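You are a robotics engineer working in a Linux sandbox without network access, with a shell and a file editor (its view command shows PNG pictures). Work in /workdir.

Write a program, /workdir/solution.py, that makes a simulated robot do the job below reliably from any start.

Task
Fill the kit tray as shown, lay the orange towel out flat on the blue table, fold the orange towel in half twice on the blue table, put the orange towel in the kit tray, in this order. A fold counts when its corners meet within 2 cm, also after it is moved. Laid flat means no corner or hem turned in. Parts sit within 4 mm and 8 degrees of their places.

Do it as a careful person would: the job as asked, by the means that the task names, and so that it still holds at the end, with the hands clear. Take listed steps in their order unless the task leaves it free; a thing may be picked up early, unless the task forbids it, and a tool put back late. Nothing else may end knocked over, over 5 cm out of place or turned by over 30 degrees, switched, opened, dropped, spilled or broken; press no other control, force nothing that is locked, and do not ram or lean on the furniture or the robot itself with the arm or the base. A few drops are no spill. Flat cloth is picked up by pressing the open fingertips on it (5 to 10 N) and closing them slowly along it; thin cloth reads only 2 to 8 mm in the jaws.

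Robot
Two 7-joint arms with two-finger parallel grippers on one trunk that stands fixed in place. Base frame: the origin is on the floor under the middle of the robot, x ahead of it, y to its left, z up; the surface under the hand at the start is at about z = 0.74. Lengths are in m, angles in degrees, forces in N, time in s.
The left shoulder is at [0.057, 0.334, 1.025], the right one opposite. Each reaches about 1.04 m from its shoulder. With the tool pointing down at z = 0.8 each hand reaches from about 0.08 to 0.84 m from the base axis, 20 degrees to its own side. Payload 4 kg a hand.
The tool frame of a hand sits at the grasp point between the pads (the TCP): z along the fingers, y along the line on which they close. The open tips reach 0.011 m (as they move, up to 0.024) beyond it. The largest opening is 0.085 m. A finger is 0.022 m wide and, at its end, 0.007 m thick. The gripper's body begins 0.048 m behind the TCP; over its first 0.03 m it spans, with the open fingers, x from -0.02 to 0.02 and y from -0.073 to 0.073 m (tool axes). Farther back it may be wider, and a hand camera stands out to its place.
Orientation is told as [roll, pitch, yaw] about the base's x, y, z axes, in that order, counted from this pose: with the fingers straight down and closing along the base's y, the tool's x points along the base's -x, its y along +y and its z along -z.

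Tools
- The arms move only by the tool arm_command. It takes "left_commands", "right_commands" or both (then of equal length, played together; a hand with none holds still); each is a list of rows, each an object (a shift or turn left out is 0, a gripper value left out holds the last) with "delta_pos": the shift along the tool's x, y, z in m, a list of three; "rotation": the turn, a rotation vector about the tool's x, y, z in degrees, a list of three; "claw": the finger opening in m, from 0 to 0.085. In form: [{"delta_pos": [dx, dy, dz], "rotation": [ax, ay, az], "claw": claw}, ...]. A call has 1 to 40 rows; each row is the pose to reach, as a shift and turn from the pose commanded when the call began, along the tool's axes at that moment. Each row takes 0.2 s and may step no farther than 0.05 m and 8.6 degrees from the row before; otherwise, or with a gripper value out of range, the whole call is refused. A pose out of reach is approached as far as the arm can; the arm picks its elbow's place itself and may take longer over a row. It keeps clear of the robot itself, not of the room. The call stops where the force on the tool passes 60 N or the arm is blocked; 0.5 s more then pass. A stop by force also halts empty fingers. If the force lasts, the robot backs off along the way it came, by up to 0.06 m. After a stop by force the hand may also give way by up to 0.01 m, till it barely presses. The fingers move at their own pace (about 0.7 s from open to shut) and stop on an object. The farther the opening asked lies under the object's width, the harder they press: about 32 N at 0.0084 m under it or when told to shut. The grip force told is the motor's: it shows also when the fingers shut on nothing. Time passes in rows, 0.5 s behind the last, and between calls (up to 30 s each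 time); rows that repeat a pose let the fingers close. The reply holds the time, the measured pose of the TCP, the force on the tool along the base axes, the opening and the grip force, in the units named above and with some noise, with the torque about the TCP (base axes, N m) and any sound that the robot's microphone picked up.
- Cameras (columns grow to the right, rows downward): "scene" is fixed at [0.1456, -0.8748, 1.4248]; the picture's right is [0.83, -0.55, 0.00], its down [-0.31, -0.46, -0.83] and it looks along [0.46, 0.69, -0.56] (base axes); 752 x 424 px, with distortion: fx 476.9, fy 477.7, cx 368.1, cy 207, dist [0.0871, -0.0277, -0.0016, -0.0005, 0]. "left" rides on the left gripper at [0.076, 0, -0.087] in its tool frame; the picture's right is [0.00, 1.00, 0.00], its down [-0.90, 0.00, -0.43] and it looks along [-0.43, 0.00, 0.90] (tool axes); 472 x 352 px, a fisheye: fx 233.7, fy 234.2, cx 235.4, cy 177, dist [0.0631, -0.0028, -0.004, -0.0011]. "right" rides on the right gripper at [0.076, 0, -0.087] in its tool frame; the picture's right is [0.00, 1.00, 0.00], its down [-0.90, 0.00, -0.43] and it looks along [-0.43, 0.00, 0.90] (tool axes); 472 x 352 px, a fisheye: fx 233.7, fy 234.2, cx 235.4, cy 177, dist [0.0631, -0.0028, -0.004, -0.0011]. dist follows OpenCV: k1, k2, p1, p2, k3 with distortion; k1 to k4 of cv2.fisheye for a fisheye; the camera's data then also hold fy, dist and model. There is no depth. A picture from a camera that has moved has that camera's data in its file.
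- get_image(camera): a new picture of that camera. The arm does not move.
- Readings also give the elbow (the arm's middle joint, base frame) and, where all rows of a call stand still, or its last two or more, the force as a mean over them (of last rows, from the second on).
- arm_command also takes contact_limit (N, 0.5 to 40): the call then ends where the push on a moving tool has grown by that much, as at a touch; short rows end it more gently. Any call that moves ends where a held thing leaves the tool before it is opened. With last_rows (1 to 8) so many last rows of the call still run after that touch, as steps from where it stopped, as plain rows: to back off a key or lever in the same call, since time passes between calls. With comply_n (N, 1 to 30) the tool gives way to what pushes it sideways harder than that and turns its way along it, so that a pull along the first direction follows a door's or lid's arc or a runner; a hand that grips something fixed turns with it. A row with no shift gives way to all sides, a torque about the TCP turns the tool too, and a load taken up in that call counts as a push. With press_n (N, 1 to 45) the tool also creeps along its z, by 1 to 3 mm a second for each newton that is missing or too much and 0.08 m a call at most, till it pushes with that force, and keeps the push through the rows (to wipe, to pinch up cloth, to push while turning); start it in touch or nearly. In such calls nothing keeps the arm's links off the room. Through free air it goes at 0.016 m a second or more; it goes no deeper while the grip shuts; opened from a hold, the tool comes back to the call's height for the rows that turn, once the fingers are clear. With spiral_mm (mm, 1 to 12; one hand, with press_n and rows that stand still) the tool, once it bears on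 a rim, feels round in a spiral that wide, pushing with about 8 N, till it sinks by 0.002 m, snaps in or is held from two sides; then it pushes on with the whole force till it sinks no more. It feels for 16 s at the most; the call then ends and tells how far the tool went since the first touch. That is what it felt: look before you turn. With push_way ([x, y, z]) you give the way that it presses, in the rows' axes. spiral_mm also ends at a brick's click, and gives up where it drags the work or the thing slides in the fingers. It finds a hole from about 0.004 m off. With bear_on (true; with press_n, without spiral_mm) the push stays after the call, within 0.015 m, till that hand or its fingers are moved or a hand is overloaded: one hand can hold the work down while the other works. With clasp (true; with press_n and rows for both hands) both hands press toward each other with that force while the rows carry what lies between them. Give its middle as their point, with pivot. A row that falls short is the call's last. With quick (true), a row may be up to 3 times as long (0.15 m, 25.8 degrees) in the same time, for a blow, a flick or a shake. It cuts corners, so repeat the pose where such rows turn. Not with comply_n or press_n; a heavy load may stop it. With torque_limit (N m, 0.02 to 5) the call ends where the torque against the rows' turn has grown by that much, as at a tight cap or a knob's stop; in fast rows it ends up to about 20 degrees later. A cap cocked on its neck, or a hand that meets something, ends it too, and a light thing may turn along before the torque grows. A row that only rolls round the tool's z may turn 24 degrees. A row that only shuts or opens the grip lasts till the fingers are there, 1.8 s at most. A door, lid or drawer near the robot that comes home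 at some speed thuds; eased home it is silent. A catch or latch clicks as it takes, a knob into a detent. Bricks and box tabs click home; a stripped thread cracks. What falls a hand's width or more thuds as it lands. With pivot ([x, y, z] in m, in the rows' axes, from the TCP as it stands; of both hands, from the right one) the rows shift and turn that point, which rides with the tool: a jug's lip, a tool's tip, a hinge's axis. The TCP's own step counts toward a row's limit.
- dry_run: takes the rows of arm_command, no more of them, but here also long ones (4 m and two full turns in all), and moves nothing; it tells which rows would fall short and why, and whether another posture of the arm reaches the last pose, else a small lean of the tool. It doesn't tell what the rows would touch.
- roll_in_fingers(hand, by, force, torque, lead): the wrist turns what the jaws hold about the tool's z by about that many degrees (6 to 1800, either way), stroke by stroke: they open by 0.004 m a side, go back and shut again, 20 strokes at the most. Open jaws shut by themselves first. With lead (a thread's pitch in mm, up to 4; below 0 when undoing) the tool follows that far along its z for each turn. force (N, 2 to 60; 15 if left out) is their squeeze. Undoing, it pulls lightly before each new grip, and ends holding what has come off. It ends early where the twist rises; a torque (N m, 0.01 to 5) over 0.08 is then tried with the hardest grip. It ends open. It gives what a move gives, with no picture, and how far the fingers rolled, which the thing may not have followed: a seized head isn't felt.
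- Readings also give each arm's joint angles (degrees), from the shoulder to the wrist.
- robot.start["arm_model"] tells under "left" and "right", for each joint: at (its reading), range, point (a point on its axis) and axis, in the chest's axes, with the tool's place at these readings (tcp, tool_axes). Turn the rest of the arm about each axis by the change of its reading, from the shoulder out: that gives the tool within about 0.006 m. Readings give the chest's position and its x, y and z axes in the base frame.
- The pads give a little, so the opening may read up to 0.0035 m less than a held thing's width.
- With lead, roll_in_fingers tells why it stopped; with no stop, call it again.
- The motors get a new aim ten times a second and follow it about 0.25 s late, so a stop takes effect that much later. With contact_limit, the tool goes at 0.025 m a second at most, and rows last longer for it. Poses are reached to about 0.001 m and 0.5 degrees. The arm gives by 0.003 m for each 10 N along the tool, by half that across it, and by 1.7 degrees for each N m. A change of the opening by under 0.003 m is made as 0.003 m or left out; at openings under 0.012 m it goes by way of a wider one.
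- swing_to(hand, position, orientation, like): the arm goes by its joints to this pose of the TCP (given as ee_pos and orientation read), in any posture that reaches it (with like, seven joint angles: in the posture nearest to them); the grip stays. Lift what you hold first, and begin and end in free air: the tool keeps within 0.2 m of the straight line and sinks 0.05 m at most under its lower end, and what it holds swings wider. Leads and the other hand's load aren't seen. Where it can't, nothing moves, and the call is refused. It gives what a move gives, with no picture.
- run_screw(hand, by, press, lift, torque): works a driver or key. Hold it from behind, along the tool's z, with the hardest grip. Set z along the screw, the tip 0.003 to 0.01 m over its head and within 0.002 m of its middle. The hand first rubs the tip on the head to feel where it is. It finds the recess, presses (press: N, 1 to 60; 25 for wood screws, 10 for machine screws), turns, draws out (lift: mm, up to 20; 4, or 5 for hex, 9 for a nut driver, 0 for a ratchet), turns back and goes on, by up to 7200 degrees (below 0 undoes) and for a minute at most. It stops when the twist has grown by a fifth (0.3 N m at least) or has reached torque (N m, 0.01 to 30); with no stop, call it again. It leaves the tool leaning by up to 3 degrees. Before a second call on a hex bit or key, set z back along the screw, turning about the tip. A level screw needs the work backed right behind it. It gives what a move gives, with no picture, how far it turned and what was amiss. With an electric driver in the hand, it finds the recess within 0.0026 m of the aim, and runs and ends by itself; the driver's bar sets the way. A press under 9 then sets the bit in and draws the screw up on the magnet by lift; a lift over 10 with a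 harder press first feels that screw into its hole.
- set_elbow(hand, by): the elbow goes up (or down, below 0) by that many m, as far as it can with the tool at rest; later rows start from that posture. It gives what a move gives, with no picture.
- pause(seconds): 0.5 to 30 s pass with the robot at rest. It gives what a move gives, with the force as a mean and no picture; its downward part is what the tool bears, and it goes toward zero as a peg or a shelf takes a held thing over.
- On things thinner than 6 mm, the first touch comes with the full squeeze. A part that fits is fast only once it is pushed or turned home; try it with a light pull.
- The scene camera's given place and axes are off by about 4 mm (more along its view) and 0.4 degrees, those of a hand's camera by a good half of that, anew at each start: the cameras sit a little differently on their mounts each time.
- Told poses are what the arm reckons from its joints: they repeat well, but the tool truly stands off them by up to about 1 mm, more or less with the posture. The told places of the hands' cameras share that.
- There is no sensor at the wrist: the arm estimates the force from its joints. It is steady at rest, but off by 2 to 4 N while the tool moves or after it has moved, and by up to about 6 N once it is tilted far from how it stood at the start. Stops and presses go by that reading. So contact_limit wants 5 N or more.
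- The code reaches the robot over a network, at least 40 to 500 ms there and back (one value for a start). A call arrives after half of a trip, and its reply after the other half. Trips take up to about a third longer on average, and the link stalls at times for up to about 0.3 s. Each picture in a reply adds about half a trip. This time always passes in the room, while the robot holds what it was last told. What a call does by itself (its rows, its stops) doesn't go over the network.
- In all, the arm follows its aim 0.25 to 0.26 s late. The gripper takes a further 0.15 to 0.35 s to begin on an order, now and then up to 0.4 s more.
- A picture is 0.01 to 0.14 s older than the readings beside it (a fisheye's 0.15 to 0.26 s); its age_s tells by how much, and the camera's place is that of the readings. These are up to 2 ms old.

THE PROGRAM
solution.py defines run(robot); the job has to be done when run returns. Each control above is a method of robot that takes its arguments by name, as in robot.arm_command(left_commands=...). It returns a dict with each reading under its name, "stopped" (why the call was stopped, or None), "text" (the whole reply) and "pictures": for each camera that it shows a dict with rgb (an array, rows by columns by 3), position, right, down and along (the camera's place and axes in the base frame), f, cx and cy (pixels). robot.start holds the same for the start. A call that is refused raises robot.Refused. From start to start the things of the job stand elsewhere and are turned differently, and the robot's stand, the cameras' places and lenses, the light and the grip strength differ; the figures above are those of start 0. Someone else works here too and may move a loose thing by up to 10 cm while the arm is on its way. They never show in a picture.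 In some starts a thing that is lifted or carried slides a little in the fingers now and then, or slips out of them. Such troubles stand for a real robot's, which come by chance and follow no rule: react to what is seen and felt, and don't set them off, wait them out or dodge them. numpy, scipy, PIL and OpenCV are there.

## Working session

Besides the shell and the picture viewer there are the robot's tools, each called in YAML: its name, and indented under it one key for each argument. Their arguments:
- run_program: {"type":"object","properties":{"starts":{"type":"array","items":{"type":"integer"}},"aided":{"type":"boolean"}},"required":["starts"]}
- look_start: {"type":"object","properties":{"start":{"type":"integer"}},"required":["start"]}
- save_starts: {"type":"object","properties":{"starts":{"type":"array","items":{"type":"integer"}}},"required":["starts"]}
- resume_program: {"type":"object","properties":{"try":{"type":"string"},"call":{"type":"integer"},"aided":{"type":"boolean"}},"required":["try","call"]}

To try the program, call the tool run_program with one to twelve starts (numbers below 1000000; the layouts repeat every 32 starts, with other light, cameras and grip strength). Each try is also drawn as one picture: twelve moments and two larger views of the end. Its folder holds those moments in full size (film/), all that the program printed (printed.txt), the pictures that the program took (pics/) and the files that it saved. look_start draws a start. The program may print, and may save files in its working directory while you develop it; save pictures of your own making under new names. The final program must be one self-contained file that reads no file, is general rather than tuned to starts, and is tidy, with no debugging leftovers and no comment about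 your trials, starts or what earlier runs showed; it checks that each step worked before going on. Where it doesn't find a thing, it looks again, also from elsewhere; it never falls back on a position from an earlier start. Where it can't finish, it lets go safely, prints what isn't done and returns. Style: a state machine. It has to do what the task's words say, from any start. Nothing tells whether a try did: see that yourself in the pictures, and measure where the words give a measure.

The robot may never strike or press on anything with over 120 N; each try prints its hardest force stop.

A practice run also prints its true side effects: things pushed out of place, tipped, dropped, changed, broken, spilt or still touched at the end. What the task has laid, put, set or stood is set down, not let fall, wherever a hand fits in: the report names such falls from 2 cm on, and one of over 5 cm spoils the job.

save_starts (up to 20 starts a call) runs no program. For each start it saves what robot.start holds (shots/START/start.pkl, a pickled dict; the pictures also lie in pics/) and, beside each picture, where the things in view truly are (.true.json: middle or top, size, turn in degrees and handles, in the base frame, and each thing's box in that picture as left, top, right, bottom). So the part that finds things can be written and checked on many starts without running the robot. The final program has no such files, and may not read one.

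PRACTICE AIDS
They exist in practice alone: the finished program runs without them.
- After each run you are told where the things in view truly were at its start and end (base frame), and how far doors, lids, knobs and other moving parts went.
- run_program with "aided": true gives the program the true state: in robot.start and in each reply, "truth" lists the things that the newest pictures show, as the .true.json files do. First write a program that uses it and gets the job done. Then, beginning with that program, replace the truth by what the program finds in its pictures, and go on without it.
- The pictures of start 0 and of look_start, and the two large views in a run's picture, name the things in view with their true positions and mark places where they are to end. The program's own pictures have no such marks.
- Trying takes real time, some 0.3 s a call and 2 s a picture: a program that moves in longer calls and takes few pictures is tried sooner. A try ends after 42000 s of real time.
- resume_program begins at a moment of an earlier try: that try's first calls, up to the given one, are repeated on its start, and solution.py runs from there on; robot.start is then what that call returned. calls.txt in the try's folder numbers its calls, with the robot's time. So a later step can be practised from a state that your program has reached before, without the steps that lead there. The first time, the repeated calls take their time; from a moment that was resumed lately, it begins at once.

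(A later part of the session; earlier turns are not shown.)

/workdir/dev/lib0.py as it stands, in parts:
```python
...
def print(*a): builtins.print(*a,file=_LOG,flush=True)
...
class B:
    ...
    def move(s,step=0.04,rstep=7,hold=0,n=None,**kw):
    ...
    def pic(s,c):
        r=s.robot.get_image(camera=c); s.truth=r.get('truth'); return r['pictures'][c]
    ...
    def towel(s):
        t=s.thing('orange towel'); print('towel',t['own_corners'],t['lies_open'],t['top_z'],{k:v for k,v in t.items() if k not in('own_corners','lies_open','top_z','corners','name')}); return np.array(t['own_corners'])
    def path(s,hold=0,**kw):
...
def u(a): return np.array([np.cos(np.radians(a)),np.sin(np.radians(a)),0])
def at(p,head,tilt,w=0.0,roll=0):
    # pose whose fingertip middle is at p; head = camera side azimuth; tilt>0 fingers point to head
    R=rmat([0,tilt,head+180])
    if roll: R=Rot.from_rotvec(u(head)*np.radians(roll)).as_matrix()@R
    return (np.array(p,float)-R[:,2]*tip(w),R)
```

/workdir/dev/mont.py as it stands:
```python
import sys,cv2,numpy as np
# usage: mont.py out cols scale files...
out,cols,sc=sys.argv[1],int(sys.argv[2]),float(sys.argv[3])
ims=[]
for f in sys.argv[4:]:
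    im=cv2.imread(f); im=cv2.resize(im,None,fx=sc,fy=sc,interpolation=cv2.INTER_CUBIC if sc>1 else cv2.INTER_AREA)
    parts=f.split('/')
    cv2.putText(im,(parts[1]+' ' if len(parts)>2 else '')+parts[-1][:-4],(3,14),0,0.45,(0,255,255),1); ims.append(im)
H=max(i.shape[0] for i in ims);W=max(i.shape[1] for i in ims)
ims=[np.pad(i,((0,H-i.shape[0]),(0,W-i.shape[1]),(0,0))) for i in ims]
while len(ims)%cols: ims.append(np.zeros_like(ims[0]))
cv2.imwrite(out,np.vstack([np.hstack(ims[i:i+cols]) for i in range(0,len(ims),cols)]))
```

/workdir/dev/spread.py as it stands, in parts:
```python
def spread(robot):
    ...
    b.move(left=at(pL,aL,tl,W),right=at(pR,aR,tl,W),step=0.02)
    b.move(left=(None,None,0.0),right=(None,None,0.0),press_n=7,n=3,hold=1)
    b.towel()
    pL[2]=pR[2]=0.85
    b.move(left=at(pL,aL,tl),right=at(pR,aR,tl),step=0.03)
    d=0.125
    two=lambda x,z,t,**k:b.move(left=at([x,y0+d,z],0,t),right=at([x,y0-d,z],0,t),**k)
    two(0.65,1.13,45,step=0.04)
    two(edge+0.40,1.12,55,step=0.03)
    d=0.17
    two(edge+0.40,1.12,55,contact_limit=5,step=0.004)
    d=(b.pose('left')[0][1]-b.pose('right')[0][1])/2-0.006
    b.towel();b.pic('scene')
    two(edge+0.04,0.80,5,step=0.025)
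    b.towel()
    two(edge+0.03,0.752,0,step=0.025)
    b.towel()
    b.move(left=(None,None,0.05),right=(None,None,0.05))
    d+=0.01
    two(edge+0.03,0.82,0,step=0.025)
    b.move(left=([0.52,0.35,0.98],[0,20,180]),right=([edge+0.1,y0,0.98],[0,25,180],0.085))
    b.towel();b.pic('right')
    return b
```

run_program:
  starts: [4,5,16,20,24,26,29,31]
  aided: true

```text
start 4: the program ran to its end; ended at 50 s after 16 calls; force stops 0; side effects: none; picture: runs/010_start4/film.png
truly, at the start (base frame, m): gloss bottle middle [0.597, 0.397, 0.798], turned 3.0 degrees; rain repellent bottle middle [0.498, 0.238, 0.783], turned 148.0 degrees; scent vial middle [0.601, 0.303, 0.773], turned 68.0 degrees; wax pot middle [0.727, 0.473, 0.764], turned 43.0 degrees; applicator block middle [0.527, 0.39, 0.766], turned 10.0 degrees; orange towel middle [0.73, 0.123, 0.76], its own corners [[0.767, 0.205, 0.743], [0.826, 0.071, 0.745], [0.745, -0.007, 0.743], [0.608, 0.215, 0.743]], 34% lying open; blue table top [0.794, -0.06, 0.74], turned -90.0 degrees; kit tray top [0.595, -0.395, 0.744], turned -90.0 degrees; kit tray middle [0.63, -0.395, 0.756], turned -90.0 degrees
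truly, at the end (base frame, m): gloss bottle middle [0.597, 0.397, 0.798], turned 3.0 degrees; rain repellent bottle middle [0.498, 0.238, 0.783], turned 148.0 degrees; scent vial middle [0.601, 0.303, 0.773], turned 68.0 degrees; wax pot middle [0.727, 0.473, 0.764], turned 43.0 degrees; applicator block middle [0.527, 0.39, 0.766], turned 10.0 degrees; orange towel middle [0.587, -0.048, 0.744], its own corners [[0.773, 0.109, 0.75], [0.733, -0.235, 0.743], [0.423, -0.205, 0.743], [0.435, 0.126, 0.743]], 94% lying open; blue table top [0.794, -0.06, 0.74], turned -90.0 degrees; kit tray top [0.595, -0.395, 0.744], turned -90.0 degrees; kit tray middle [0.63, -0.395, 0.756], turned -90.0 degrees

start 5: the program ran to its end; ended at 44 s after 16 calls; force stops 0; side effects: none; picture: runs/010_start5/film.png
truly, at the start (base frame, m): gloss bottle middle [0.48, 0.34, 0.798], turned 25.0 degrees; rain repellent bottle middle [0.743, 0.313, 0.783], turned 75.0 degrees; scent vial middle [0.49, 0.25, 0.773], turned -20.0 degrees; wax pot middle [0.689, 0.423, 0.764], turned -15.0 degrees; applicator block middle [0.74, 0.513, 0.766], turned 105.0 degrees; orange towel middle [0.692, 0.166, 0.76], its own corners [[0.737, 0.238, 0.743], [0.777, 0.097, 0.747], [0.676, 0.033, 0.743], [0.599, 0.279, 0.743]], 35% lying open; blue table top [0.794, -0.01, 0.74], turned -90.0 degrees; kit tray top [0.595, -0.345, 0.744], turned -90.0 degrees
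truly, at the end (base frame, m): gloss bottle middle [0.48, 0.34, 0.798], turned 25.0 degrees; rain repellent bottle middle [0.743, 0.313, 0.783], turned 75.0 degrees; scent vial middle [0.49, 0.25, 0.773], turned -20.0 degrees; wax pot middle [0.689, 0.423, 0.764], turned -15.0 degrees; applicator block middle [0.74, 0.513, 0.766], turned 105.0 degrees; orange towel middle [0.591, 0.002, 0.745], its own corners [[0.755, 0.165, 0.749], [0.764, -0.053, 0.75], [0.448, -0.173, 0.743], [0.433, 0.122, 0.743]], 82% lying open; blue table top [0.794, -0.01, 0.74], turned -90.0 degrees; kit tray top [0.595, -0.345, 0.744], turned -90.0 degrees; kit tray middle [0.63, -0.345, 0.756], turned -90.0 degrees

start 16: the program ran to its end; ended at 49 s after 16 calls; force stops 0; side effects: none; picture: runs/010_start16/film.png
truly, at the start (base frame, m): gloss bottle middle [0.517, 0.497, 0.798], turned -119.0 degrees; rain repellent bottle middle [0.601, 0.395, 0.783], turned -161.0 degrees; scent vial middle [0.721, 0.452, 0.773], turned -92.0 degrees; wax pot middle [0.7, 0.385, 0.764], turned -12.0 degrees; applicator block middle [0.495, 0.307, 0.766], turned 150.0 degrees; orange towel middle [0.719, 0.194, 0.76], its own corners [[0.757, 0.282, 0.744], [0.819, 0.148, 0.746], [0.757, 0.075, 0.743], [0.593, 0.315, 0.743]], 35% lying open; blue table top [0.794, -0.01, 0.74], turned -90.0 degrees; kit tray top [0.595, -0.345, 0.744], turned -90.0 degrees; kit tray middle [0.63, -0.345, 0.756], turned -90.0 degrees
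truly, at the end (base frame, m): gloss bottle middle [0.517, 0.497, 0.798], turned -119.0 degrees; rain repellent bottle middle [0.601, 0.395, 0.783], turned -161.0 degrees; scent vial middle [0.721, 0.452, 0.773], turned -92.0 degrees; wax pot middle [0.7, 0.385, 0.764], turned -12.0 degrees; applicator block middle [0.495, 0.307, 0.766], turned 150.0 degrees; orange towel middle [0.719, 0.194, 0.76], its own corners [[0.757, 0.282, 0.744], [0.819, 0.148, 0.746], [0.757, 0.075, 0.743], [0.593, 0.315, 0.743]], 35% lying open; blue table top [0.794, -0.01, 0.74], turned -90.0 degrees; kit tray top [0.595, -0.345, 0.744], turned -90.0 degrees; kit tray middle [0.63, -0.345, 0.756], turned -90.0 degrees

start 20: the program ran to its end; ended at 50 s after 16 calls; force stops 0; side effects: none; picture: runs/010_start20/film.png
truly, at the start (base frame, m): gloss bottle middle [0.525, 0.296, 0.798], turned 134.0 degrees; rain repellent bottle middle [0.483, 0.167, 0.783], turned -44.0 degrees; scent vial middle [0.743, 0.309, 0.773], turned 57.0 degrees; wax pot middle [0.52, 0.467, 0.764], turned 48.0 degrees; applicator block middle [0.644, 0.341, 0.766], turned 132.0 degrees; orange towel middle [0.712, 0.057, 0.759], its own corners [[0.752, 0.111, 0.743], [0.792, -0.021, 0.744], [0.706, -0.078, 0.754], [0.628, 0.207, 0.743]], 35% lying open; blue table top [0.794, -0.11, 0.74], turned -90.0 degrees; kit tray top [0.595, -0.445, 0.744], turned -90.0 degrees
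truly, at the end (base frame, m): gloss bottle middle [0.525, 0.296, 0.798], turned 134.0 degrees; rain repellent bottle middle [0.483, 0.167, 0.783], turned -44.0 degrees; scent vial middle [0.743, 0.309, 0.773], turned 57.0 degrees; wax pot middle [0.52, 0.467, 0.764], turned 48.0 degrees; applicator block middle [0.644, 0.341, 0.766], turned 132.0 degrees; orange towel middle [0.597, -0.103, 0.743], its own corners [[0.761, 0.077, 0.746], [0.772, -0.27, 0.743], [0.435, -0.28, 0.751], [0.42, 0.058, 0.743]], 99% lying open; blue table top [0.794, -0.11, 0.74], turned -90.0 degrees; kit tray top [0.595, -0.445, 0.744], turned -90.0 degrees; kit tray middle [0.63, -0.445, 0.756], turned -90.0 degrees

start 24: the program ran to its end; ended at 54 s after 16 calls; force stops 0; side effects: none; picture: runs/010_start24/film.png
truly, at the start (base frame, m): gloss bottle middle [0.407, 0.291, 0.798], turned 96.0 degrees; rain repellent bottle middle [0.626, 0.417, 0.783], turned 86.0 degrees; scent vial middle [0.423, 0.41, 0.773], turned -96.0 degrees; wax pot middle [0.444, 0.22, 0.764], turned -79.0 degrees; applicator block middle [0.731, 0.197, 0.766], turned 101.0 degrees; orange towel middle [0.668, 0.114, 0.759], its own corners [[0.709, 0.177, 0.743], [0.752, 0.041, 0.743], [0.653, -0.019, 0.743], [0.564, 0.273, 0.743]], 39% lying open; blue table top [0.744, -0.11, 0.74], turned -90.0 degrees; kit tray top [0.545, -0.445, 0.744], turned -90.0 degrees
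truly, at the end (base frame, m): gloss bottle middle [0.407, 0.291, 0.798], turned 96.0 degrees; rain repellent bottle middle [0.626, 0.417, 0.783], turned 86.0 degrees; scent vial middle [0.423, 0.41, 0.773], turned -96.0 degrees; wax pot middle [0.444, 0.22, 0.764], turned -79.0 degrees; applicator block middle [0.731, 0.197, 0.766], turned 101.0 degrees; orange towel middle [0.535, -0.109, 0.743], its own corners [[0.701, 0.066, 0.749], [0.707, -0.282, 0.743], [0.366, -0.279, 0.746], [0.369, 0.06, 0.743]], 99% lying open; blue table top [0.744, -0.11, 0.74], turned -90.0 degrees; kit tray top [0.545, -0.445, 0.744], turned -90.0 degrees; kit tray middle [0.58, -0.445, 0.756], turned -90.0 degrees

start 26: the program ran to its end; ended at 58 s after 16 calls; force stops 0; side effects: none; picture: runs/010_start26/film.png
truly, at the start (base frame, m): gloss bottle middle [0.648, 0.336, 0.798], turned 19.0 degrees; rain repellent bottle middle [0.733, 0.221, 0.783], turned -126.0 degrees; scent vial middle [0.492, 0.215, 0.773], turned -178.0 degrees; wax pot middle [0.548, 0.293, 0.764], turned 170.0 degrees; applicator block middle [0.718, 0.338, 0.766], turned 46.0 degrees; orange towel middle [0.739, 0.081, 0.759], its own corners [[0.779, 0.163, 0.743], [0.833, 0.027, 0.749], [0.762, -0.043, 0.743], [0.625, 0.218, 0.743]], 35% lying open; blue table top [0.844, -0.11, 0.74], turned -90.0 degrees; kit tray top [0.645, -0.445, 0.744], turned -90.0 degrees
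truly, at the end (base frame, m): gloss bottle middle [0.648, 0.336, 0.798], turned 19.0 degrees; rain repellent bottle middle [0.733, 0.221, 0.783], turned -126.0 degrees; scent vial middle [0.492, 0.215, 0.773], turned -178.0 degrees; wax pot middle [0.548, 0.293, 0.764], turned 170.0 degrees; applicator block middle [0.718, 0.338, 0.766], turned 46.0 degrees; orange towel middle [0.635, -0.113, 0.743], its own corners [[0.808, 0.059, 0.747], [0.802, -0.287, 0.743], [0.466, -0.28, 0.749], [0.468, 0.058, 0.743]], 99% lying open; blue table top [0.844, -0.11, 0.74], turned -90.0 degrees; kit tray top [0.645, -0.445, 0.744], turned -90.0 degrees; kit tray middle [0.68, -0.445, 0.756], turned -90.0 degrees

start 29: the program ran to its end; ended at 56 s after 16 calls; force stops 0; side effects: none; picture: runs/010_start29/film.png
truly, at the start (base frame, m): gloss bottle middle [0.516, 0.237, 0.798], turned -63.0 degrees; rain repellent bottle middle [0.785, 0.267, 0.783], turned 2.0 degrees; scent vial middle [0.703, 0.245, 0.773], turned -43.0 degrees; wax pot middle [0.489, 0.338, 0.764], turned -160.0 degrees; applicator block middle [0.426, 0.124, 0.766], turned 84.0 degrees; orange towel middle [0.612, 0.015, 0.759], its own corners [[0.654, 0.09, 0.743], [0.7, -0.05, 0.747], [0.602, -0.12, 0.743], [0.517, 0.12, 0.743]], 35% lying open; blue table top [0.744, -0.16, 0.74], turned -90.0 degrees; kit tray top [0.545, -0.495, 0.744], turned -90.0 degrees
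truly, at the end (base frame, m): gloss bottle middle [0.516, 0.237, 0.798], turned -63.0 degrees; rain repellent bottle middle [0.785, 0.267, 0.783], turned 2.0 degrees; scent vial middle [0.703, 0.245, 0.773], turned -43.0 degrees; wax pot middle [0.489, 0.338, 0.764], turned -160.0 degrees; applicator block middle [0.426, 0.124, 0.766], turned 84.0 degrees; orange towel middle [0.532, -0.154, 0.745], its own corners [[0.709, -0.005, 0.748], [0.705, -0.242, 0.752], [0.391, -0.321, 0.743], [0.391, -0.033, 0.743]], 83% lying open; blue table top [0.744, -0.16, 0.74], turned -90.0 degrees; kit tray top [0.545, -0.495, 0.744], turned -90.0 degrees; kit tray middle [0.58, -0.495, 0.756], turned -90.0 degrees

start 31: the program ran to its end; ended at 47 s after 16 calls; force stops 0; side effects: none; picture: runs/010_start31/film.png
truly, at the start (base frame, m): gloss bottle middle [0.482, 0.274, 0.798], turned -113.0 degrees; rain repellent bottle middle [0.544, 0.25, 0.783], turned -94.0 degrees; scent vial middle [0.67, 0.206, 0.773], turned 12.0 degrees; wax pot middle [0.44, 0.11, 0.764], turned -68.0 degrees; applicator block middle [0.566, 0.393, 0.766], turned 18.0 degrees; orange towel middle [0.643, -0.006, 0.76], its own corners [[0.689, 0.038, 0.743], [0.708, -0.099, 0.745], [0.626, -0.136, 0.757], [0.574, 0.157, 0.743]], 35% lying open; blue table top [0.744, -0.16, 0.74], turned -90.0 degrees; kit tray top [0.545, -0.495, 0.744], turned -90.0 degrees; kit tray middle [0.58, -0.495, 0.756], turned -90.0 degrees
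truly, at the end (base frame, m): gloss bottle middle [0.482, 0.274, 0.798], turned -113.0 degrees; rain repellent bottle middle [0.544, 0.25, 0.783], turned -94.0 degrees; scent vial middle [0.67, 0.206, 0.773], turned 12.0 degrees; wax pot middle [0.44, 0.11, 0.764], turned -68.0 degrees; applicator block middle [0.566, 0.393, 0.766], turned 18.0 degrees; orange towel middle [0.547, -0.165, 0.744], its own corners [[0.672, 0.012, 0.743], [0.66, -0.327, 0.743], [0.382, -0.338, 0.745], [0.373, -0.002, 0.743]], 91% lying open; blue table top [0.744, -0.16, 0.74], turned -90.0 degrees; kit tray top [0.545, -0.495, 0.744], turned -90.0 degrees; kit tray middle [0.58, -0.495, 0.756], turned -90.0 degrees
```

```bash
cd /workdir; python3 dev/mont.py view/a.png 4 0.7 $(for R in $(ls -d runs/010*); do ls $R/pics/*t.png | tail -1; done); for R in runs/010*; do echo $R; grep -h towel $R/log.txt | sed -n '3p;$p'| cut -c1-112; grep -E "reach|blocked" $R/log.txt | cut -c1-250 | head -1; done
```

```text
runs/010_start16
towel [[0.757, 0.282, 0.744], [0.819, 0.148, 0.746], [0.757, 0.075, 0.743], [0.593, 0.315, 0.743]] 0.35 0.816 {'
towel [[0.757, 0.282, 0.744], [0.819, 0.148, 0.746], [0.757, 0.075, 0.743], [0.593, 0.315, 0.743]] 0.35 0.816 {'
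20.8 l [0.6123, 0.2999, 0.8514] [0.1, 12.0, -174.0] F [-1.5, -0.7, 0.8] w 0.0504 0.1 q [6, 37, 2, 94, 1, 37, -11]  ['right hand out of reach, approached as far as the arm can: row 11 (row 11: joint 4 at its end (1 is at the shoulder); short by 0.03 m
runs/010_start20
towel [[0.84, 0.07, 0.862], [0.864, -0.269, 0.841], [0.809, -0.27, 1.117], [0.82, 0.044, 1.101]] 0.13 1.142 {'ce
towel [[0.761, 0.077, 0.746], [0.772, -0.27, 0.743], [0.435, -0.28, 0.751], [0.42, 0.058, 0.743]] 0.99 0.754 {'c
runs/010_start24
towel [[0.807, 0.062, 0.842], [0.825, -0.28, 0.84], [0.759, -0.27, 1.114], [0.766, 0.038, 1.1]] 0.14 1.138 {'cen
towel [[0.701, 0.066, 0.749], [0.707, -0.282, 0.743], [0.366, -0.279, 0.746], [0.369, 0.06, 0.743]] 0.99 0.751 {
runs/010_start26
towel [[0.899, 0.057, 0.857], [0.915, -0.287, 0.863], [0.848, -0.272, 1.105], [0.875, 0.044, 1.1]] 0.15 1.144 {'
towel [[0.808, 0.059, 0.747], [0.802, -0.287, 0.743], [0.466, -0.28, 0.749], [0.468, 0.058, 0.743]] 0.99 0.755 {
runs/010_start29
towel [[0.808, -0.027, 0.801], [0.84, -0.346, 0.867], [0.766, -0.295, 1.106], [0.76, -0.029, 1.069]] 0.16 1.147 
towel [[0.709, -0.005, 0.748], [0.705, -0.242, 0.752], [0.391, -0.321, 0.743], [0.391, -0.033, 0.743]] 0.83 0.77
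runs/010_start31
towel [[0.767, 0.008, 0.862], [0.79, -0.327, 0.863], [0.751, -0.311, 1.115], [0.768, -0.019, 1.096]] 0.17 1.146 
towel [[0.672, 0.012, 0.743], [0.66, -0.327, 0.743], [0.382, -0.338, 0.745], [0.373, -0.002, 0.743]] 0.91 0.759 
runs/010_start4
towel [[0.859, 0.078, 0.854], [0.888, -0.22, 0.865], [0.815, -0.192, 1.109], [0.826, 0.055, 1.101]] 0.14 1.148 {
towel [[0.773, 0.109, 0.75], [0.733, -0.235, 0.743], [0.423, -0.205, 0.743], [0.435, 0.126, 0.743]] 0.94 0.765 {
runs/010_start5
towel [[0.856, 0.15, 0.837], [0.94, -0.114, 0.861], [0.814, -0.148, 1.102], [0.824, 0.111, 1.072]] 0.15 1.138 {'
towel [[0.755, 0.165, 0.749], [0.764, -0.053, 0.75], [0.448, -0.173, 0.743], [0.433, 0.122, 0.743]] 0.82 0.774 {
```

View /workdir/view/a.png

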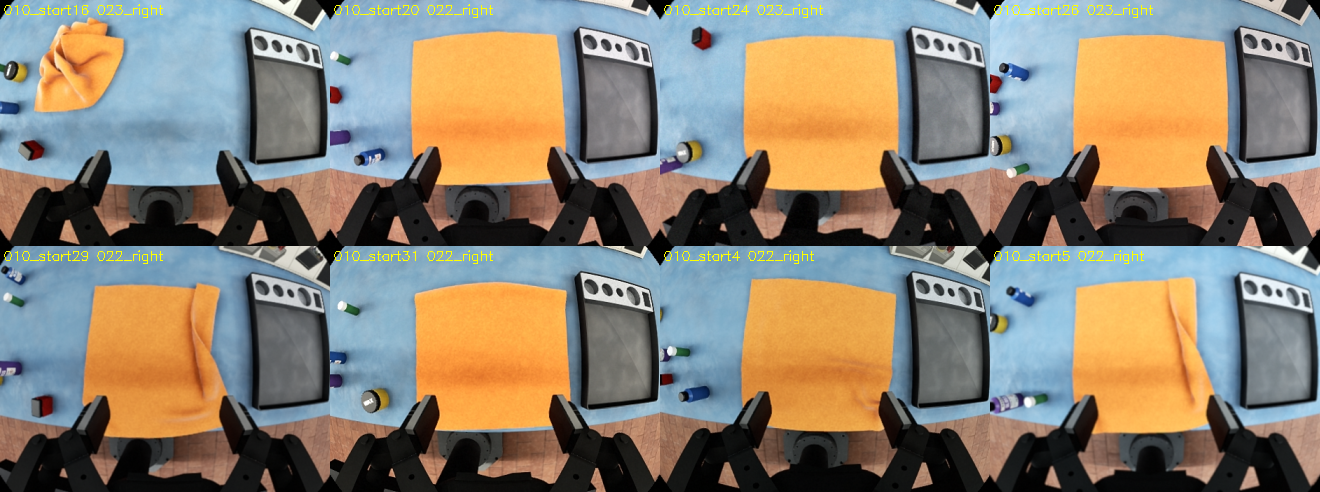

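```bash
cd /workdir
cat > dev/e6.py <<'EOF'
def pose(p,dang,roll,w,hand,tilt=0):
    # dang: azimuth pointing inward (outer finger -> inner finger); roll>0: outer finger lower
    head=dang+90 if hand=='left' else dang-90
    return at(p,head,tilt,w,roll=-roll if hand=='left' else roll)
def run(robot):
    b=B(robot); b.pic('scene')
    # mode, s_in, W, roll, fixed(0 mid,1 inner,-1 outer)
    V=[('diag',0.04,0.05,0,0),('perp',0.035,0.045,0,0),
       ('diag',0.055,0.065,0,0),('perp',0.025,0.035,0,0),
       ('diag',0.04,0.05,6,1),('perp',0.035,0.045,6,1),
       ('diag',0.03,0.04,15,1),('perp',0.025,0.035,15,1),
       ('diag',0.04,0.05,30,1),('perp',0.035,0.045,30,1),
       ('diag',0.03,0.04,0,1),('perp',0.035,0.045,0,1)]
    for k in range(0,len(V),2):
        c=b.towel(); G={}
        for h,ci,sg,v in (('left',3,-1,V[k]),('right',2,1,V[k+1])):
            mode,s,W,roll,fx=v
            da=45*sg if mode=='diag' else 0
            p=c[ci]+(s-W/2)*u(da)+(0 if mode=='diag' else 0.014)*u(90*sg)
            G[h]=(p,da,W,roll,fx,ci,v)
        def P(h,z,closed,shift=0):
            p,da,W,roll,fx,ci,v=G[h]; w=0.004 if closed else W
            q=p+(fx*(W-w)/2+shift)*u(da); q[2]=z+np.sin(np.radians(roll))*(w/2+0.007)
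            return pose(q,da,roll,w,h)
        H=('left','right')
        b.move(**{h:P(h,0.79,0)+(G[h][2],) for h in H})
        b.move(**{h:P(h,0.746,0) for h in H},step=0.02)
        b.move(left=(None,None),right=(None,None),press_n=6,n=1)
        tg={}
        for h in H:
            p0,R=b.pose(h); p,da,W,roll,fx,ci,v=G[h]
            tg[h]=(p0+fx*(W-0.004)/2*u(da)-np.array([0,0,np.sin(np.radians(roll))*W/2]),None,0.0)
        b.move(**tg,press_n=6,n=4,hold=1)
        b.move(**{h:P(h,0.80,1,0.02) for h in H},step=0.02)
        b.pic('left');b.pic('right');c2=b.towel()
        for h in H:
            p0,R=b.pose(h); l=R.T@(c2[G[h][5]]-p0)
            print('RES',G[h][6],'corner in tool mm',np.round(l*1000),'w',b.r[h+'_width'],b.r[h+'_grasp_force'])
        b.move(**{h:P(h,0.752,1,-0.008-G[h][4]*G[h][2]/2*0.5) for h in H},step=0.02)
        b.move(**{h:(None,None,0.04) for h in H})
        b.move(**{h:P(h,0.82,0,-0.02) for h in H},step=0.02)
        b.pic('scene')
EOF
cat dev/lib0.py dev/e6.py > solution.py
```

```text
(no output)
```

resume_program:
  try: "010_start26"
  call: 16
  aided: true

```text
start 26: the program ran to its end; ended at 143 s after 67 calls; force stops 0; side effects: none; picture: runs/011_start26/film.png
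truly, at the start (base frame, m): gloss bottle middle [0.648, 0.336, 0.798], turned 19.0 degrees; rain repellent bottle middle [0.733, 0.221, 0.783], turned -126.0 degrees; scent vial middle [0.492, 0.215, 0.773], turned -178.0 degrees; wax pot middle [0.548, 0.293, 0.764], turned 170.0 degrees; applicator block middle [0.718, 0.338, 0.766], turned 46.0 degrees; orange towel middle [0.739, 0.081, 0.759], its own corners [[0.779, 0.163, 0.743], [0.833, 0.027, 0.749], [0.762, -0.043, 0.743], [0.625, 0.218, 0.743]], 35% lying open; blue table top [0.844, -0.11, 0.74], turned -90.0 degrees; kit tray top [0.645, -0.445, 0.744], turned -90.0 degrees
truly, at the end (base frame, m): gloss bottle middle [0.648, 0.336, 0.798], turned 19.0 degrees; rain repellent bottle middle [0.733, 0.221, 0.783], turned -126.0 degrees; scent vial middle [0.492, 0.215, 0.773], turned -178.0 degrees; wax pot middle [0.548, 0.293, 0.764], turned 170.0 degrees; applicator block middle [0.718, 0.338, 0.766], turned 46.0 degrees; orange towel middle [0.57, -0.083, 0.733], its own corners [[0.747, 0.075, 0.747], [0.718, -0.271, 0.743], [0.463, -0.239, 0.651], [0.458, 0.096, 0.675]], 82% lying open; blue table top [0.844, -0.11, 0.74], turned -90.0 degrees; kit tray top [0.645, -0.445, 0.744], turned -90.0 degrees; kit tray middle [0.68, -0.445, 0.756], turned -90.0 degrees
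```

```bash
cd /workdir; R=$(ls -d runs/* | tail -1); python3 dev/mont.py view/a.png 4 0.7 $(ls $R/pics/*t.png | tail -12); grep RES $R/log.txt; sed -n 2,11p $R/log.txt | cut -c1-150
```

```text
RES ('diag', 0.04, 0.05, 0, 0) corner in tool mm [-2. -1. 24.] w 0.004 37.7
RES ('perp', 0.035, 0.045, 0, 0) corner in tool mm [14.  2. 26.] w 0.004 37.3
RES ('diag', 0.055, 0.065, 0, 0) corner in tool mm [  5. -23.  35.] w 0.0053 24.4
RES ('perp', 0.025, 0.035, 0, 0) corner in tool mm [ -8.  20. 134.] w 0.0 29.0
RES ('diag', 0.04, 0.05, 6, 1) corner in tool mm [ 17. -38.  60.] w 0.004 4.4
RES ('perp', 0.035, 0.045, 6, 1) corner in tool mm [ 10.  57. 136.] w 0.0 30.2
RES ('diag', 0.03, 0.04, 15, 1) corner in tool mm [  1. -74. 123.] w 0.0 30.3
RES ('perp', 0.025, 0.035, 15, 1) corner in tool mm [ 16.  77. 137.] w 0.0 27.7
RES ('diag', 0.04, 0.05, 30, 1) corner in tool mm [  -1. -109.   97.] w 0.0 28.0
RES ('perp', 0.035, 0.045, 30, 1) corner in tool mm [ 16. 112. 111.] w 0.0 29.8
RES ('diag', 0.03, 0.04, 0, 1) corner in tool mm [ -4. -31.  68.] w 0.0023 11.2
RES ('perp', 0.035, 0.045, 0, 1) corner in tool mm [29. 35. 79.] w 0.004 37.8
62.2 l [0.4778, 0.0494, 0.8105] [0.0, 0.2, -135.1] F [0.6, -0.5, -0.5] w 0.0505 0.1 q [38, 41, 6, 93, -5, 46, -74]  
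62.2 r [0.4791, -0.2651, 0.8114] [-0.1, 0.0, 90.1] F [0.3, -0.7, 1.6] w 0.0452 0.0 q [20, 35, 17, 110, -15, 38, -84]  
63.5 l [0.4782, 0.0473, 0.7678] [-0.1, 0.2, -135.2] F [0.2, 0.2, 0.4] w 0.0505 0.0 q [38, 46, 6, 94, -6, 40, -74]  
63.5 r [0.4777, -0.2663, 0.7672] [0.0, 0.0, 90.0] F [0.7, 0.4, 3.5] w 0.0452 0.0 q [18, 40, 14, 111, -18, 31, -82]  
64.4 l [0.4783, 0.0476, 0.7656] [0.0, 0.2, -135.2] F [0.2, -0.3, 1.1] w 0.0505 0.1 q [38, 46, 6, 94, -6, 40, -74]  
64.4 r [0.478, -0.2663, 0.7668] [-0.1, 0.0, 90.1] F [0.5, -0.3, 3.9] w 0.0452 0.1 q [18, 40, 14, 111, -18, 31, -82]  
72.7 l [0.4802, 0.0448, 0.7664] [0.7, -0.1, -135.5] F [1.0, -2.5, 5.7] w 0.004 37.9 q [37, 46, 5, 94, -6, 40, -73]  
72.7 r [0.4788, -0.2655, 0.7682] [-0.1, -0.6, 90.2] F [-0.2, 2.3, 6.9] w 0.004 37.7 q [18, 40, 14, 111, -18, 31, -81]  
74.9 l [0.4915, 0.0356, 0.8192] [-0.8, -0.2, -134.5] F [0.7, 1.7, -0.9] w 0.004 37.7 q [38, 43, 7, 88, -6, 51, -75]  
74.9 r [0.4977, -0.2665, 0.8219] [0.1, 0.1, 89.8] F [-0.5, 1.8, 0.3] w 0.004 37.3 q [20, 35, 18, 106, -15, 42, -84]  
```

View /workdir/view/a.png

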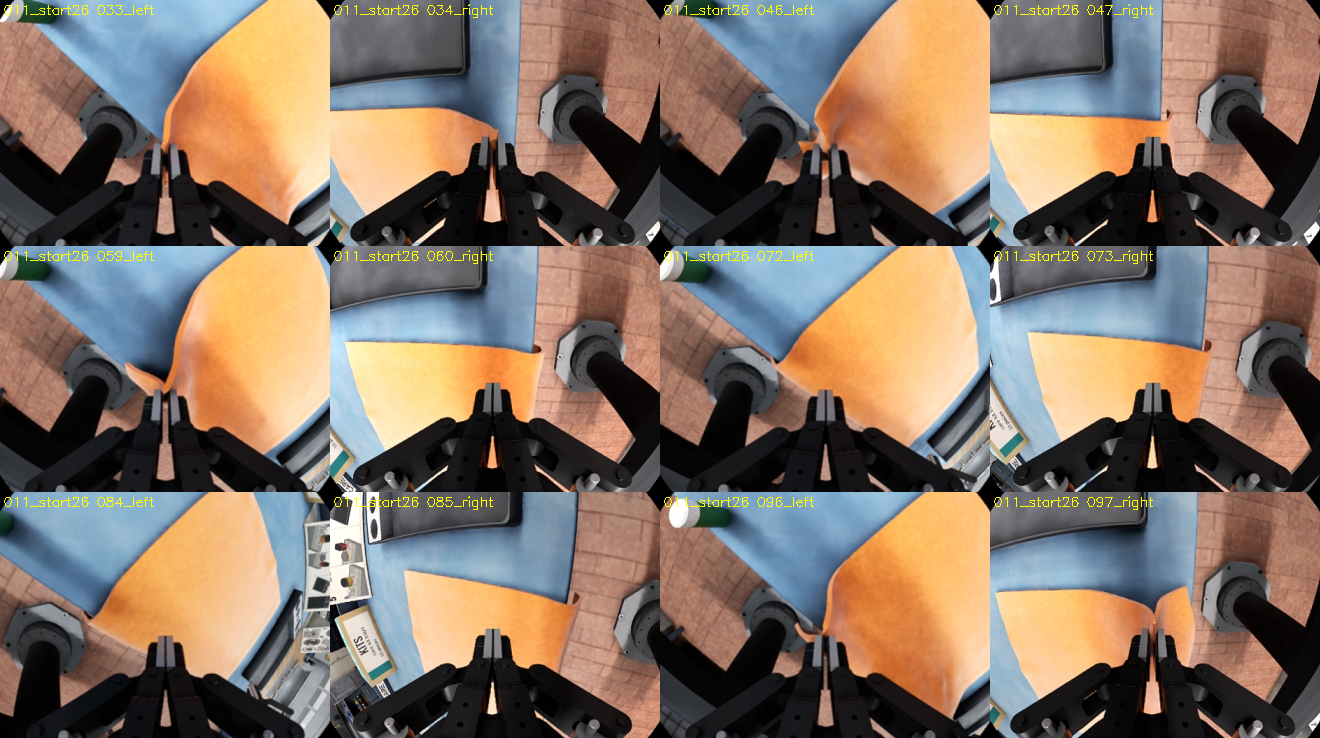

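```bash
cd /workdir
sed -i 's/edge+0.40/edge+0.41/; s/two(edge+0.04,0.80/two(edge+0.08,0.80/; s/edge+0.03,/edge+0.065,/' dev/spread.py
cat > dev/fold.py <<'EOF'
H=('left','right')
def az(v): return np.degrees(np.arctan2(v[1],v[0]))
def fold1(b,peak=0.12,s=0.04,W=0.05,zend=0.756):
    c=b.towel(); f=az(c[0]+c[1]-c[2]-c[3])
    G={'left':(c[0],c[3],1),'right':(c[1],c[2],-1)}; A={};Bp={}
    for h,(a,e,sg) in G.items():
        A[h]=a-(s-W/2)*u(f+45*sg); Bp[h]=e+(s-0.006)*u(f-45*sg)
    def z(p,v): return np.array([p[0],p[1],v])
    tl=22
    b.move(**{h:at(z(A[h],0.82),f-45*G[h][2],tl,W)+(W,) for h in H})
    b.move(**{h:at(z(A[h]+0.005*u(f-45*G[h][2]),0.75),f-45*G[h][2],tl,W) for h in H},step=0.025)
    b.move(left=(None,None,0.0),right=(None,None,0.0),press_n=6,n=3,hold=1)
    b.towel()
    rows={h:[] for h in H}; N=22
    for h in H:
        sg=G[h][2]
        for i in range(1,N+1):
            t=i/N; k=(1-np.cos(np.pi*t))/2*0.5+0.5*t
            p=A[h]+(Bp[h]-A[h])*k; lat=(Bp[h]-A[h])@u(f+90); p=p+u(f+90)*lat*(min(1,3*t)-k)
            p[2]=0.747+(zend-0.747)*t+peak*np.sin(np.pi*t)
            rows[h].append(at(p,f-45*sg-90*sg*t,tl*(1-t)))
    b.path(**{h:rows[h][:N//2] for h in H}); b.towel(); b.pic('scene')
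    b.path(**{h:rows[h][N//2:] for h in H}); b.towel(); b.pic('left');b.pic('right')
    b.move(**{h:(None,None,0.06) for h in H}); b.towel()
    b.move(**{h:at(z(Bp[h]-0.02*u(f-45*G[h][2]),0.83),f-135*G[h][2],0) for h in H},step=0.02)
    m=c.mean(0)
    b.move(left=([0.5,0.35,0.98],[0,20,180]),right=([m[0]-0.13,m[1],0.92],[0,25,180],0.085))
    c=b.towel();b.pic('right')
    print('RES fold1',np.round((c[0]-c[3])*1000),np.round((c[1]-c[2])*1000))
def fold2(b,s=0.04,W=0.055,press=8,peak=0.11,zend=0.765,off=0.08):
    c=b.towel(); g=az(c[3]-c[2]); f=g-90; h='right'
    a=(c[1]+c[2])/2+off*u(f)+(s-W/2)*u(g); e=(c[0]+c[3])/2+off*u(f)-(s-0.006)*u(g)
    def z(p,v): return np.array([p[0],p[1],v])
    b.move(left=([0.4,0.5,0.98],[0,20,180]),right=at(z(a,0.8),f,0,W)+(W,))
    b.move(right=at(z(a,0.75),f,0,W),step=0.025)
    b.move(right=(None,None,0.0),press_n=press,n=3,hold=1); b.pic(h)
    rows=[];N=20
    for i in range(1,N+1):
        t=i/N; k=(1-np.cos(np.pi*t))/2*0.5+0.5*t
        p=a+(e-a)*k; p[2]=0.747+(zend-0.747)*t+peak*np.sin(np.pi*t); rows.append(at(p,f,0))
    b.path(right=rows[:N//2]); b.towel(); b.pic(h)
    b.path(right=rows[N//2:]); b.towel(); b.pic(h)
    b.move(right=(None,None,0.07)); b.towel()
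    b.move(right=at(z(e+0.02*u(g),0.84),f,0),step=0.02)
    b.move(right=(z(e-0.06*u(g)-0.04*u(f),0.88),[0,25,180],0.085))
    c=b.towel();b.pic('right')
    print('RES fold2',np.round((c[:3]-c[3])*1000).tolist())
EOF
cat > dev/e5.py <<'EOF'
def run(robot):
    b=spread(robot); fold1(b); print('T',b.r['time']); fold2(b)
EOF
cat dev/lib0.py dev/spread.py dev/fold.py dev/e5.py > solution.py
```

```text
(no output)
```

run_program:
  starts: [20,24,26]
  aided: true

```text
start 20: the program ran to its end; ended at 94 s after 40 calls; force stops 0; side effects: none; picture: runs/012_start20/film.png
truly, at the start (base frame, m): gloss bottle middle [0.525, 0.296, 0.798], turned 134.0 degrees; rain repellent bottle middle [0.483, 0.167, 0.783], turned -44.0 degrees; scent vial middle [0.743, 0.309, 0.773], turned 57.0 degrees; wax pot middle [0.52, 0.467, 0.764], turned 48.0 degrees; applicator block middle [0.644, 0.341, 0.766], turned 132.0 degrees; orange towel middle [0.712, 0.057, 0.759], its own corners [[0.752, 0.111, 0.743], [0.792, -0.021, 0.744], [0.706, -0.078, 0.754], [0.628, 0.207, 0.743]], 35% lying open; blue table top [0.794, -0.11, 0.74], turned -90.0 degrees; kit tray top [0.595, -0.445, 0.744], turned -90.0 degrees
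truly, at the end (base frame, m): gloss bottle middle [0.525, 0.296, 0.798], turned 134.0 degrees; rain repellent bottle middle [0.483, 0.167, 0.783], turned -44.0 degrees; scent vial middle [0.743, 0.309, 0.773], turned 57.0 degrees; wax pot middle [0.52, 0.467, 0.764], turned 48.0 degrees; applicator block middle [0.644, 0.341, 0.766], turned 132.0 degrees; orange towel middle [0.512, -0.047, 0.753], its own corners [[0.437, 0.05, 0.756], [0.469, -0.007, 0.773], [0.401, -0.12, 0.735], [0.439, 0.053, 0.743]], 32% lying open; blue table top [0.794, -0.11, 0.74], turned -90.0 degrees; kit tray top [0.595, -0.445, 0.744], turned -90.0 degrees

start 24: the program ran to its end; ended at 104 s after 40 calls; force stops 0; side effects: none; picture: runs/012_start24/film.png
truly, at the start (base frame, m): gloss bottle middle [0.407, 0.291, 0.798], turned 96.0 degrees; rain repellent bottle middle [0.626, 0.417, 0.783], turned 86.0 degrees; scent vial middle [0.423, 0.41, 0.773], turned -96.0 degrees; wax pot middle [0.444, 0.22, 0.764], turned -79.0 degrees; applicator block middle [0.731, 0.197, 0.766], turned 101.0 degrees; orange towel middle [0.668, 0.114, 0.759], its own corners [[0.709, 0.177, 0.743], [0.752, 0.041, 0.743], [0.653, -0.019, 0.743], [0.564, 0.273, 0.743]], 39% lying open; blue table top [0.744, -0.11, 0.74], turned -90.0 degrees; kit tray top [0.545, -0.445, 0.744], turned -90.0 degrees
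truly, at the end (base frame, m): gloss bottle middle [0.407, 0.291, 0.798], turned 96.0 degrees; rain repellent bottle middle [0.626, 0.417, 0.783], turned 86.0 degrees; scent vial middle [0.423, 0.41, 0.773], turned -96.0 degrees; wax pot middle [0.444, 0.22, 0.764], turned -79.0 degrees; applicator block middle [0.731, 0.197, 0.766], turned 101.0 degrees; orange towel middle [0.504, -0.05, 0.762], its own corners [[0.523, 0.033, 0.755], [0.55, -0.026, 0.787], [0.544, -0.107, 0.78], [0.445, 0.034, 0.743]], 19% lying open; blue table top [0.744, -0.11, 0.74], turned -90.0 degrees; kit tray top [0.545, -0.445, 0.744], turned -90.0 degrees; kit tray middle [0.58, -0.445, 0.756], turned -90.0 degrees

start 26: the program crashed; ended at 73 s after 22 calls; force stops 0; side effects: kit towel is still touched; picture: runs/012_start26/film.png
truly, at the start (base frame, m): gloss bottle middle [0.648, 0.336, 0.798], turned 19.0 degrees; rain repellent bottle middle [0.733, 0.221, 0.783], turned -126.0 degrees; scent vial middle [0.492, 0.215, 0.773], turned -178.0 degrees; wax pot middle [0.548, 0.293, 0.764], turned 170.0 degrees; applicator block middle [0.718, 0.338, 0.766], turned 46.0 degrees; orange towel middle [0.739, 0.081, 0.759], its own corners [[0.779, 0.163, 0.743], [0.833, 0.027, 0.749], [0.762, -0.043, 0.743], [0.625, 0.218, 0.743]], 35% lying open; blue table top [0.844, -0.11, 0.74], turned -90.0 degrees; kit tray top [0.645, -0.445, 0.744], turned -90.0 degrees
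truly, at the end (base frame, m): gloss bottle middle [0.648, 0.336, 0.798], turned 19.0 degrees; rain repellent bottle middle [0.733, 0.221, 0.783], turned -126.0 degrees; scent vial middle [0.492, 0.215, 0.773], turned -178.0 degrees; wax pot middle [0.548, 0.293, 0.764], turned 170.0 degrees; applicator block middle [0.718, 0.338, 0.766], turned 46.0 degrees; orange towel middle [0.666, -0.094, 0.746], its own corners [[0.782, 0.05, 0.799], [0.848, -0.234, 0.743], [0.509, -0.282, 0.747], [0.489, 0.063, 0.743]], 94% lying open; blue table top [0.844, -0.11, 0.74], turned -90.0 degrees; kit tray top [0.645, -0.445, 0.744], turned -90.0 degrees; kit tray middle [0.68, -0.445, 0.756], turned -90.0 degrees; leaflet middle [1.041, -0.394, 0.873], turned -97.0 degrees; kit carton middle [1.08, 0.01, 0.8], turned -73.0 degrees
Traceback (most recent call last):
  File "solution.py", line 150, in run
    b=spread(robot); fold1(b); print('T',b.r['time']); fold2(b)
                     ~~~~~^^^
  File "solution.py", line 124, in fold1
    b.path(**{h:rows[h][N//2:] for h in H}); b.towel(); b.pic('left');b.pic('right')
    ~~~~~~^^^^^^^^^^^^^^^^^^^^^^^^^^^^^^^^^
  File "solution.py", line 59, in path
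    s.r=s.robot.arm_command(**kw); s.truth=s.r.get('truth')
        ~~~~~~~~~~~~~~~~~~~^^^^^^
Refused: row 1 steps farther than a row can; nothing moved
```

```bash
cd /workdir; python3 dev/mont.py view/a.png 6 0.62 $(for R in $(ls -d runs/012*); do ls $R/pics/*t.png | tail -6; done); for R in runs/012*; do echo $R; grep -h RES $R/log.txt;  grep -h towel $R/log.txt | sed -n '6p;12p;$p'| cut -c1-118; grep -E "reach|blocked" $R/log.txt | cut -c1-250 | head -1; done
```

```text
runs/012_start20
RES fold1 [-1. -4. 15.] [ 4.  7. 15.]
RES fold2 [[-2.0, -3.0, 13.0], [30.0, -60.0, 30.0], [-38.0, -173.0, -8.0]]
towel [[0.771, 0.08, 0.745], [0.787, -0.266, 0.743], [0.445, -0.274, 0.754], [0.454, 0.064, 0.743]] 0.96 0.762 {'centr
towel [[0.439, 0.057, 0.758], [0.444, -0.274, 0.763], [0.44, -0.281, 0.748], [0.44, 0.061, 0.743]] 0.5 0.763 {'centre'
towel [[0.437, 0.05, 0.756], [0.469, -0.007, 0.773], [0.401, -0.12, 0.735], [0.439, 0.053, 0.743]] 0.32 0.79 {'centre'
runs/012_start24
RES fold1 [73.  5. 14.] [57. 26.  9.]
RES fold2 [[78.0, -1.0, 12.0], [105.0, -60.0, 44.0], [99.0, -141.0, 37.0]]
towel [[0.695, 0.069, 0.743], [0.701, -0.278, 0.743], [0.426, -0.282, 0.75], [0.419, 0.058, 0.743]] 0.9 0.756 {'centre
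towel [[0.509, 0.053, 0.757], [0.499, -0.26, 0.754], [0.442, -0.286, 0.745], [0.436, 0.048, 0.743]] 0.39 0.775 {'centr
towel [[0.523, 0.033, 0.755], [0.55, -0.026, 0.787], [0.544, -0.107, 0.78], [0.445, 0.034, 0.743]] 0.19 0.804 {'centre
runs/012_start26
towel [[0.829, 0.059, 0.747], [0.823, -0.288, 0.743], [0.488, -0.279, 0.748], [0.505, 0.06, 0.743]] 0.98 0.76 {'centre
towel [[0.781, 0.05, 0.799], [0.848, -0.234, 0.743], [0.509, -0.282, 0.747], [0.489, 0.063, 0.743]] 0.94 0.811 {'centr
```

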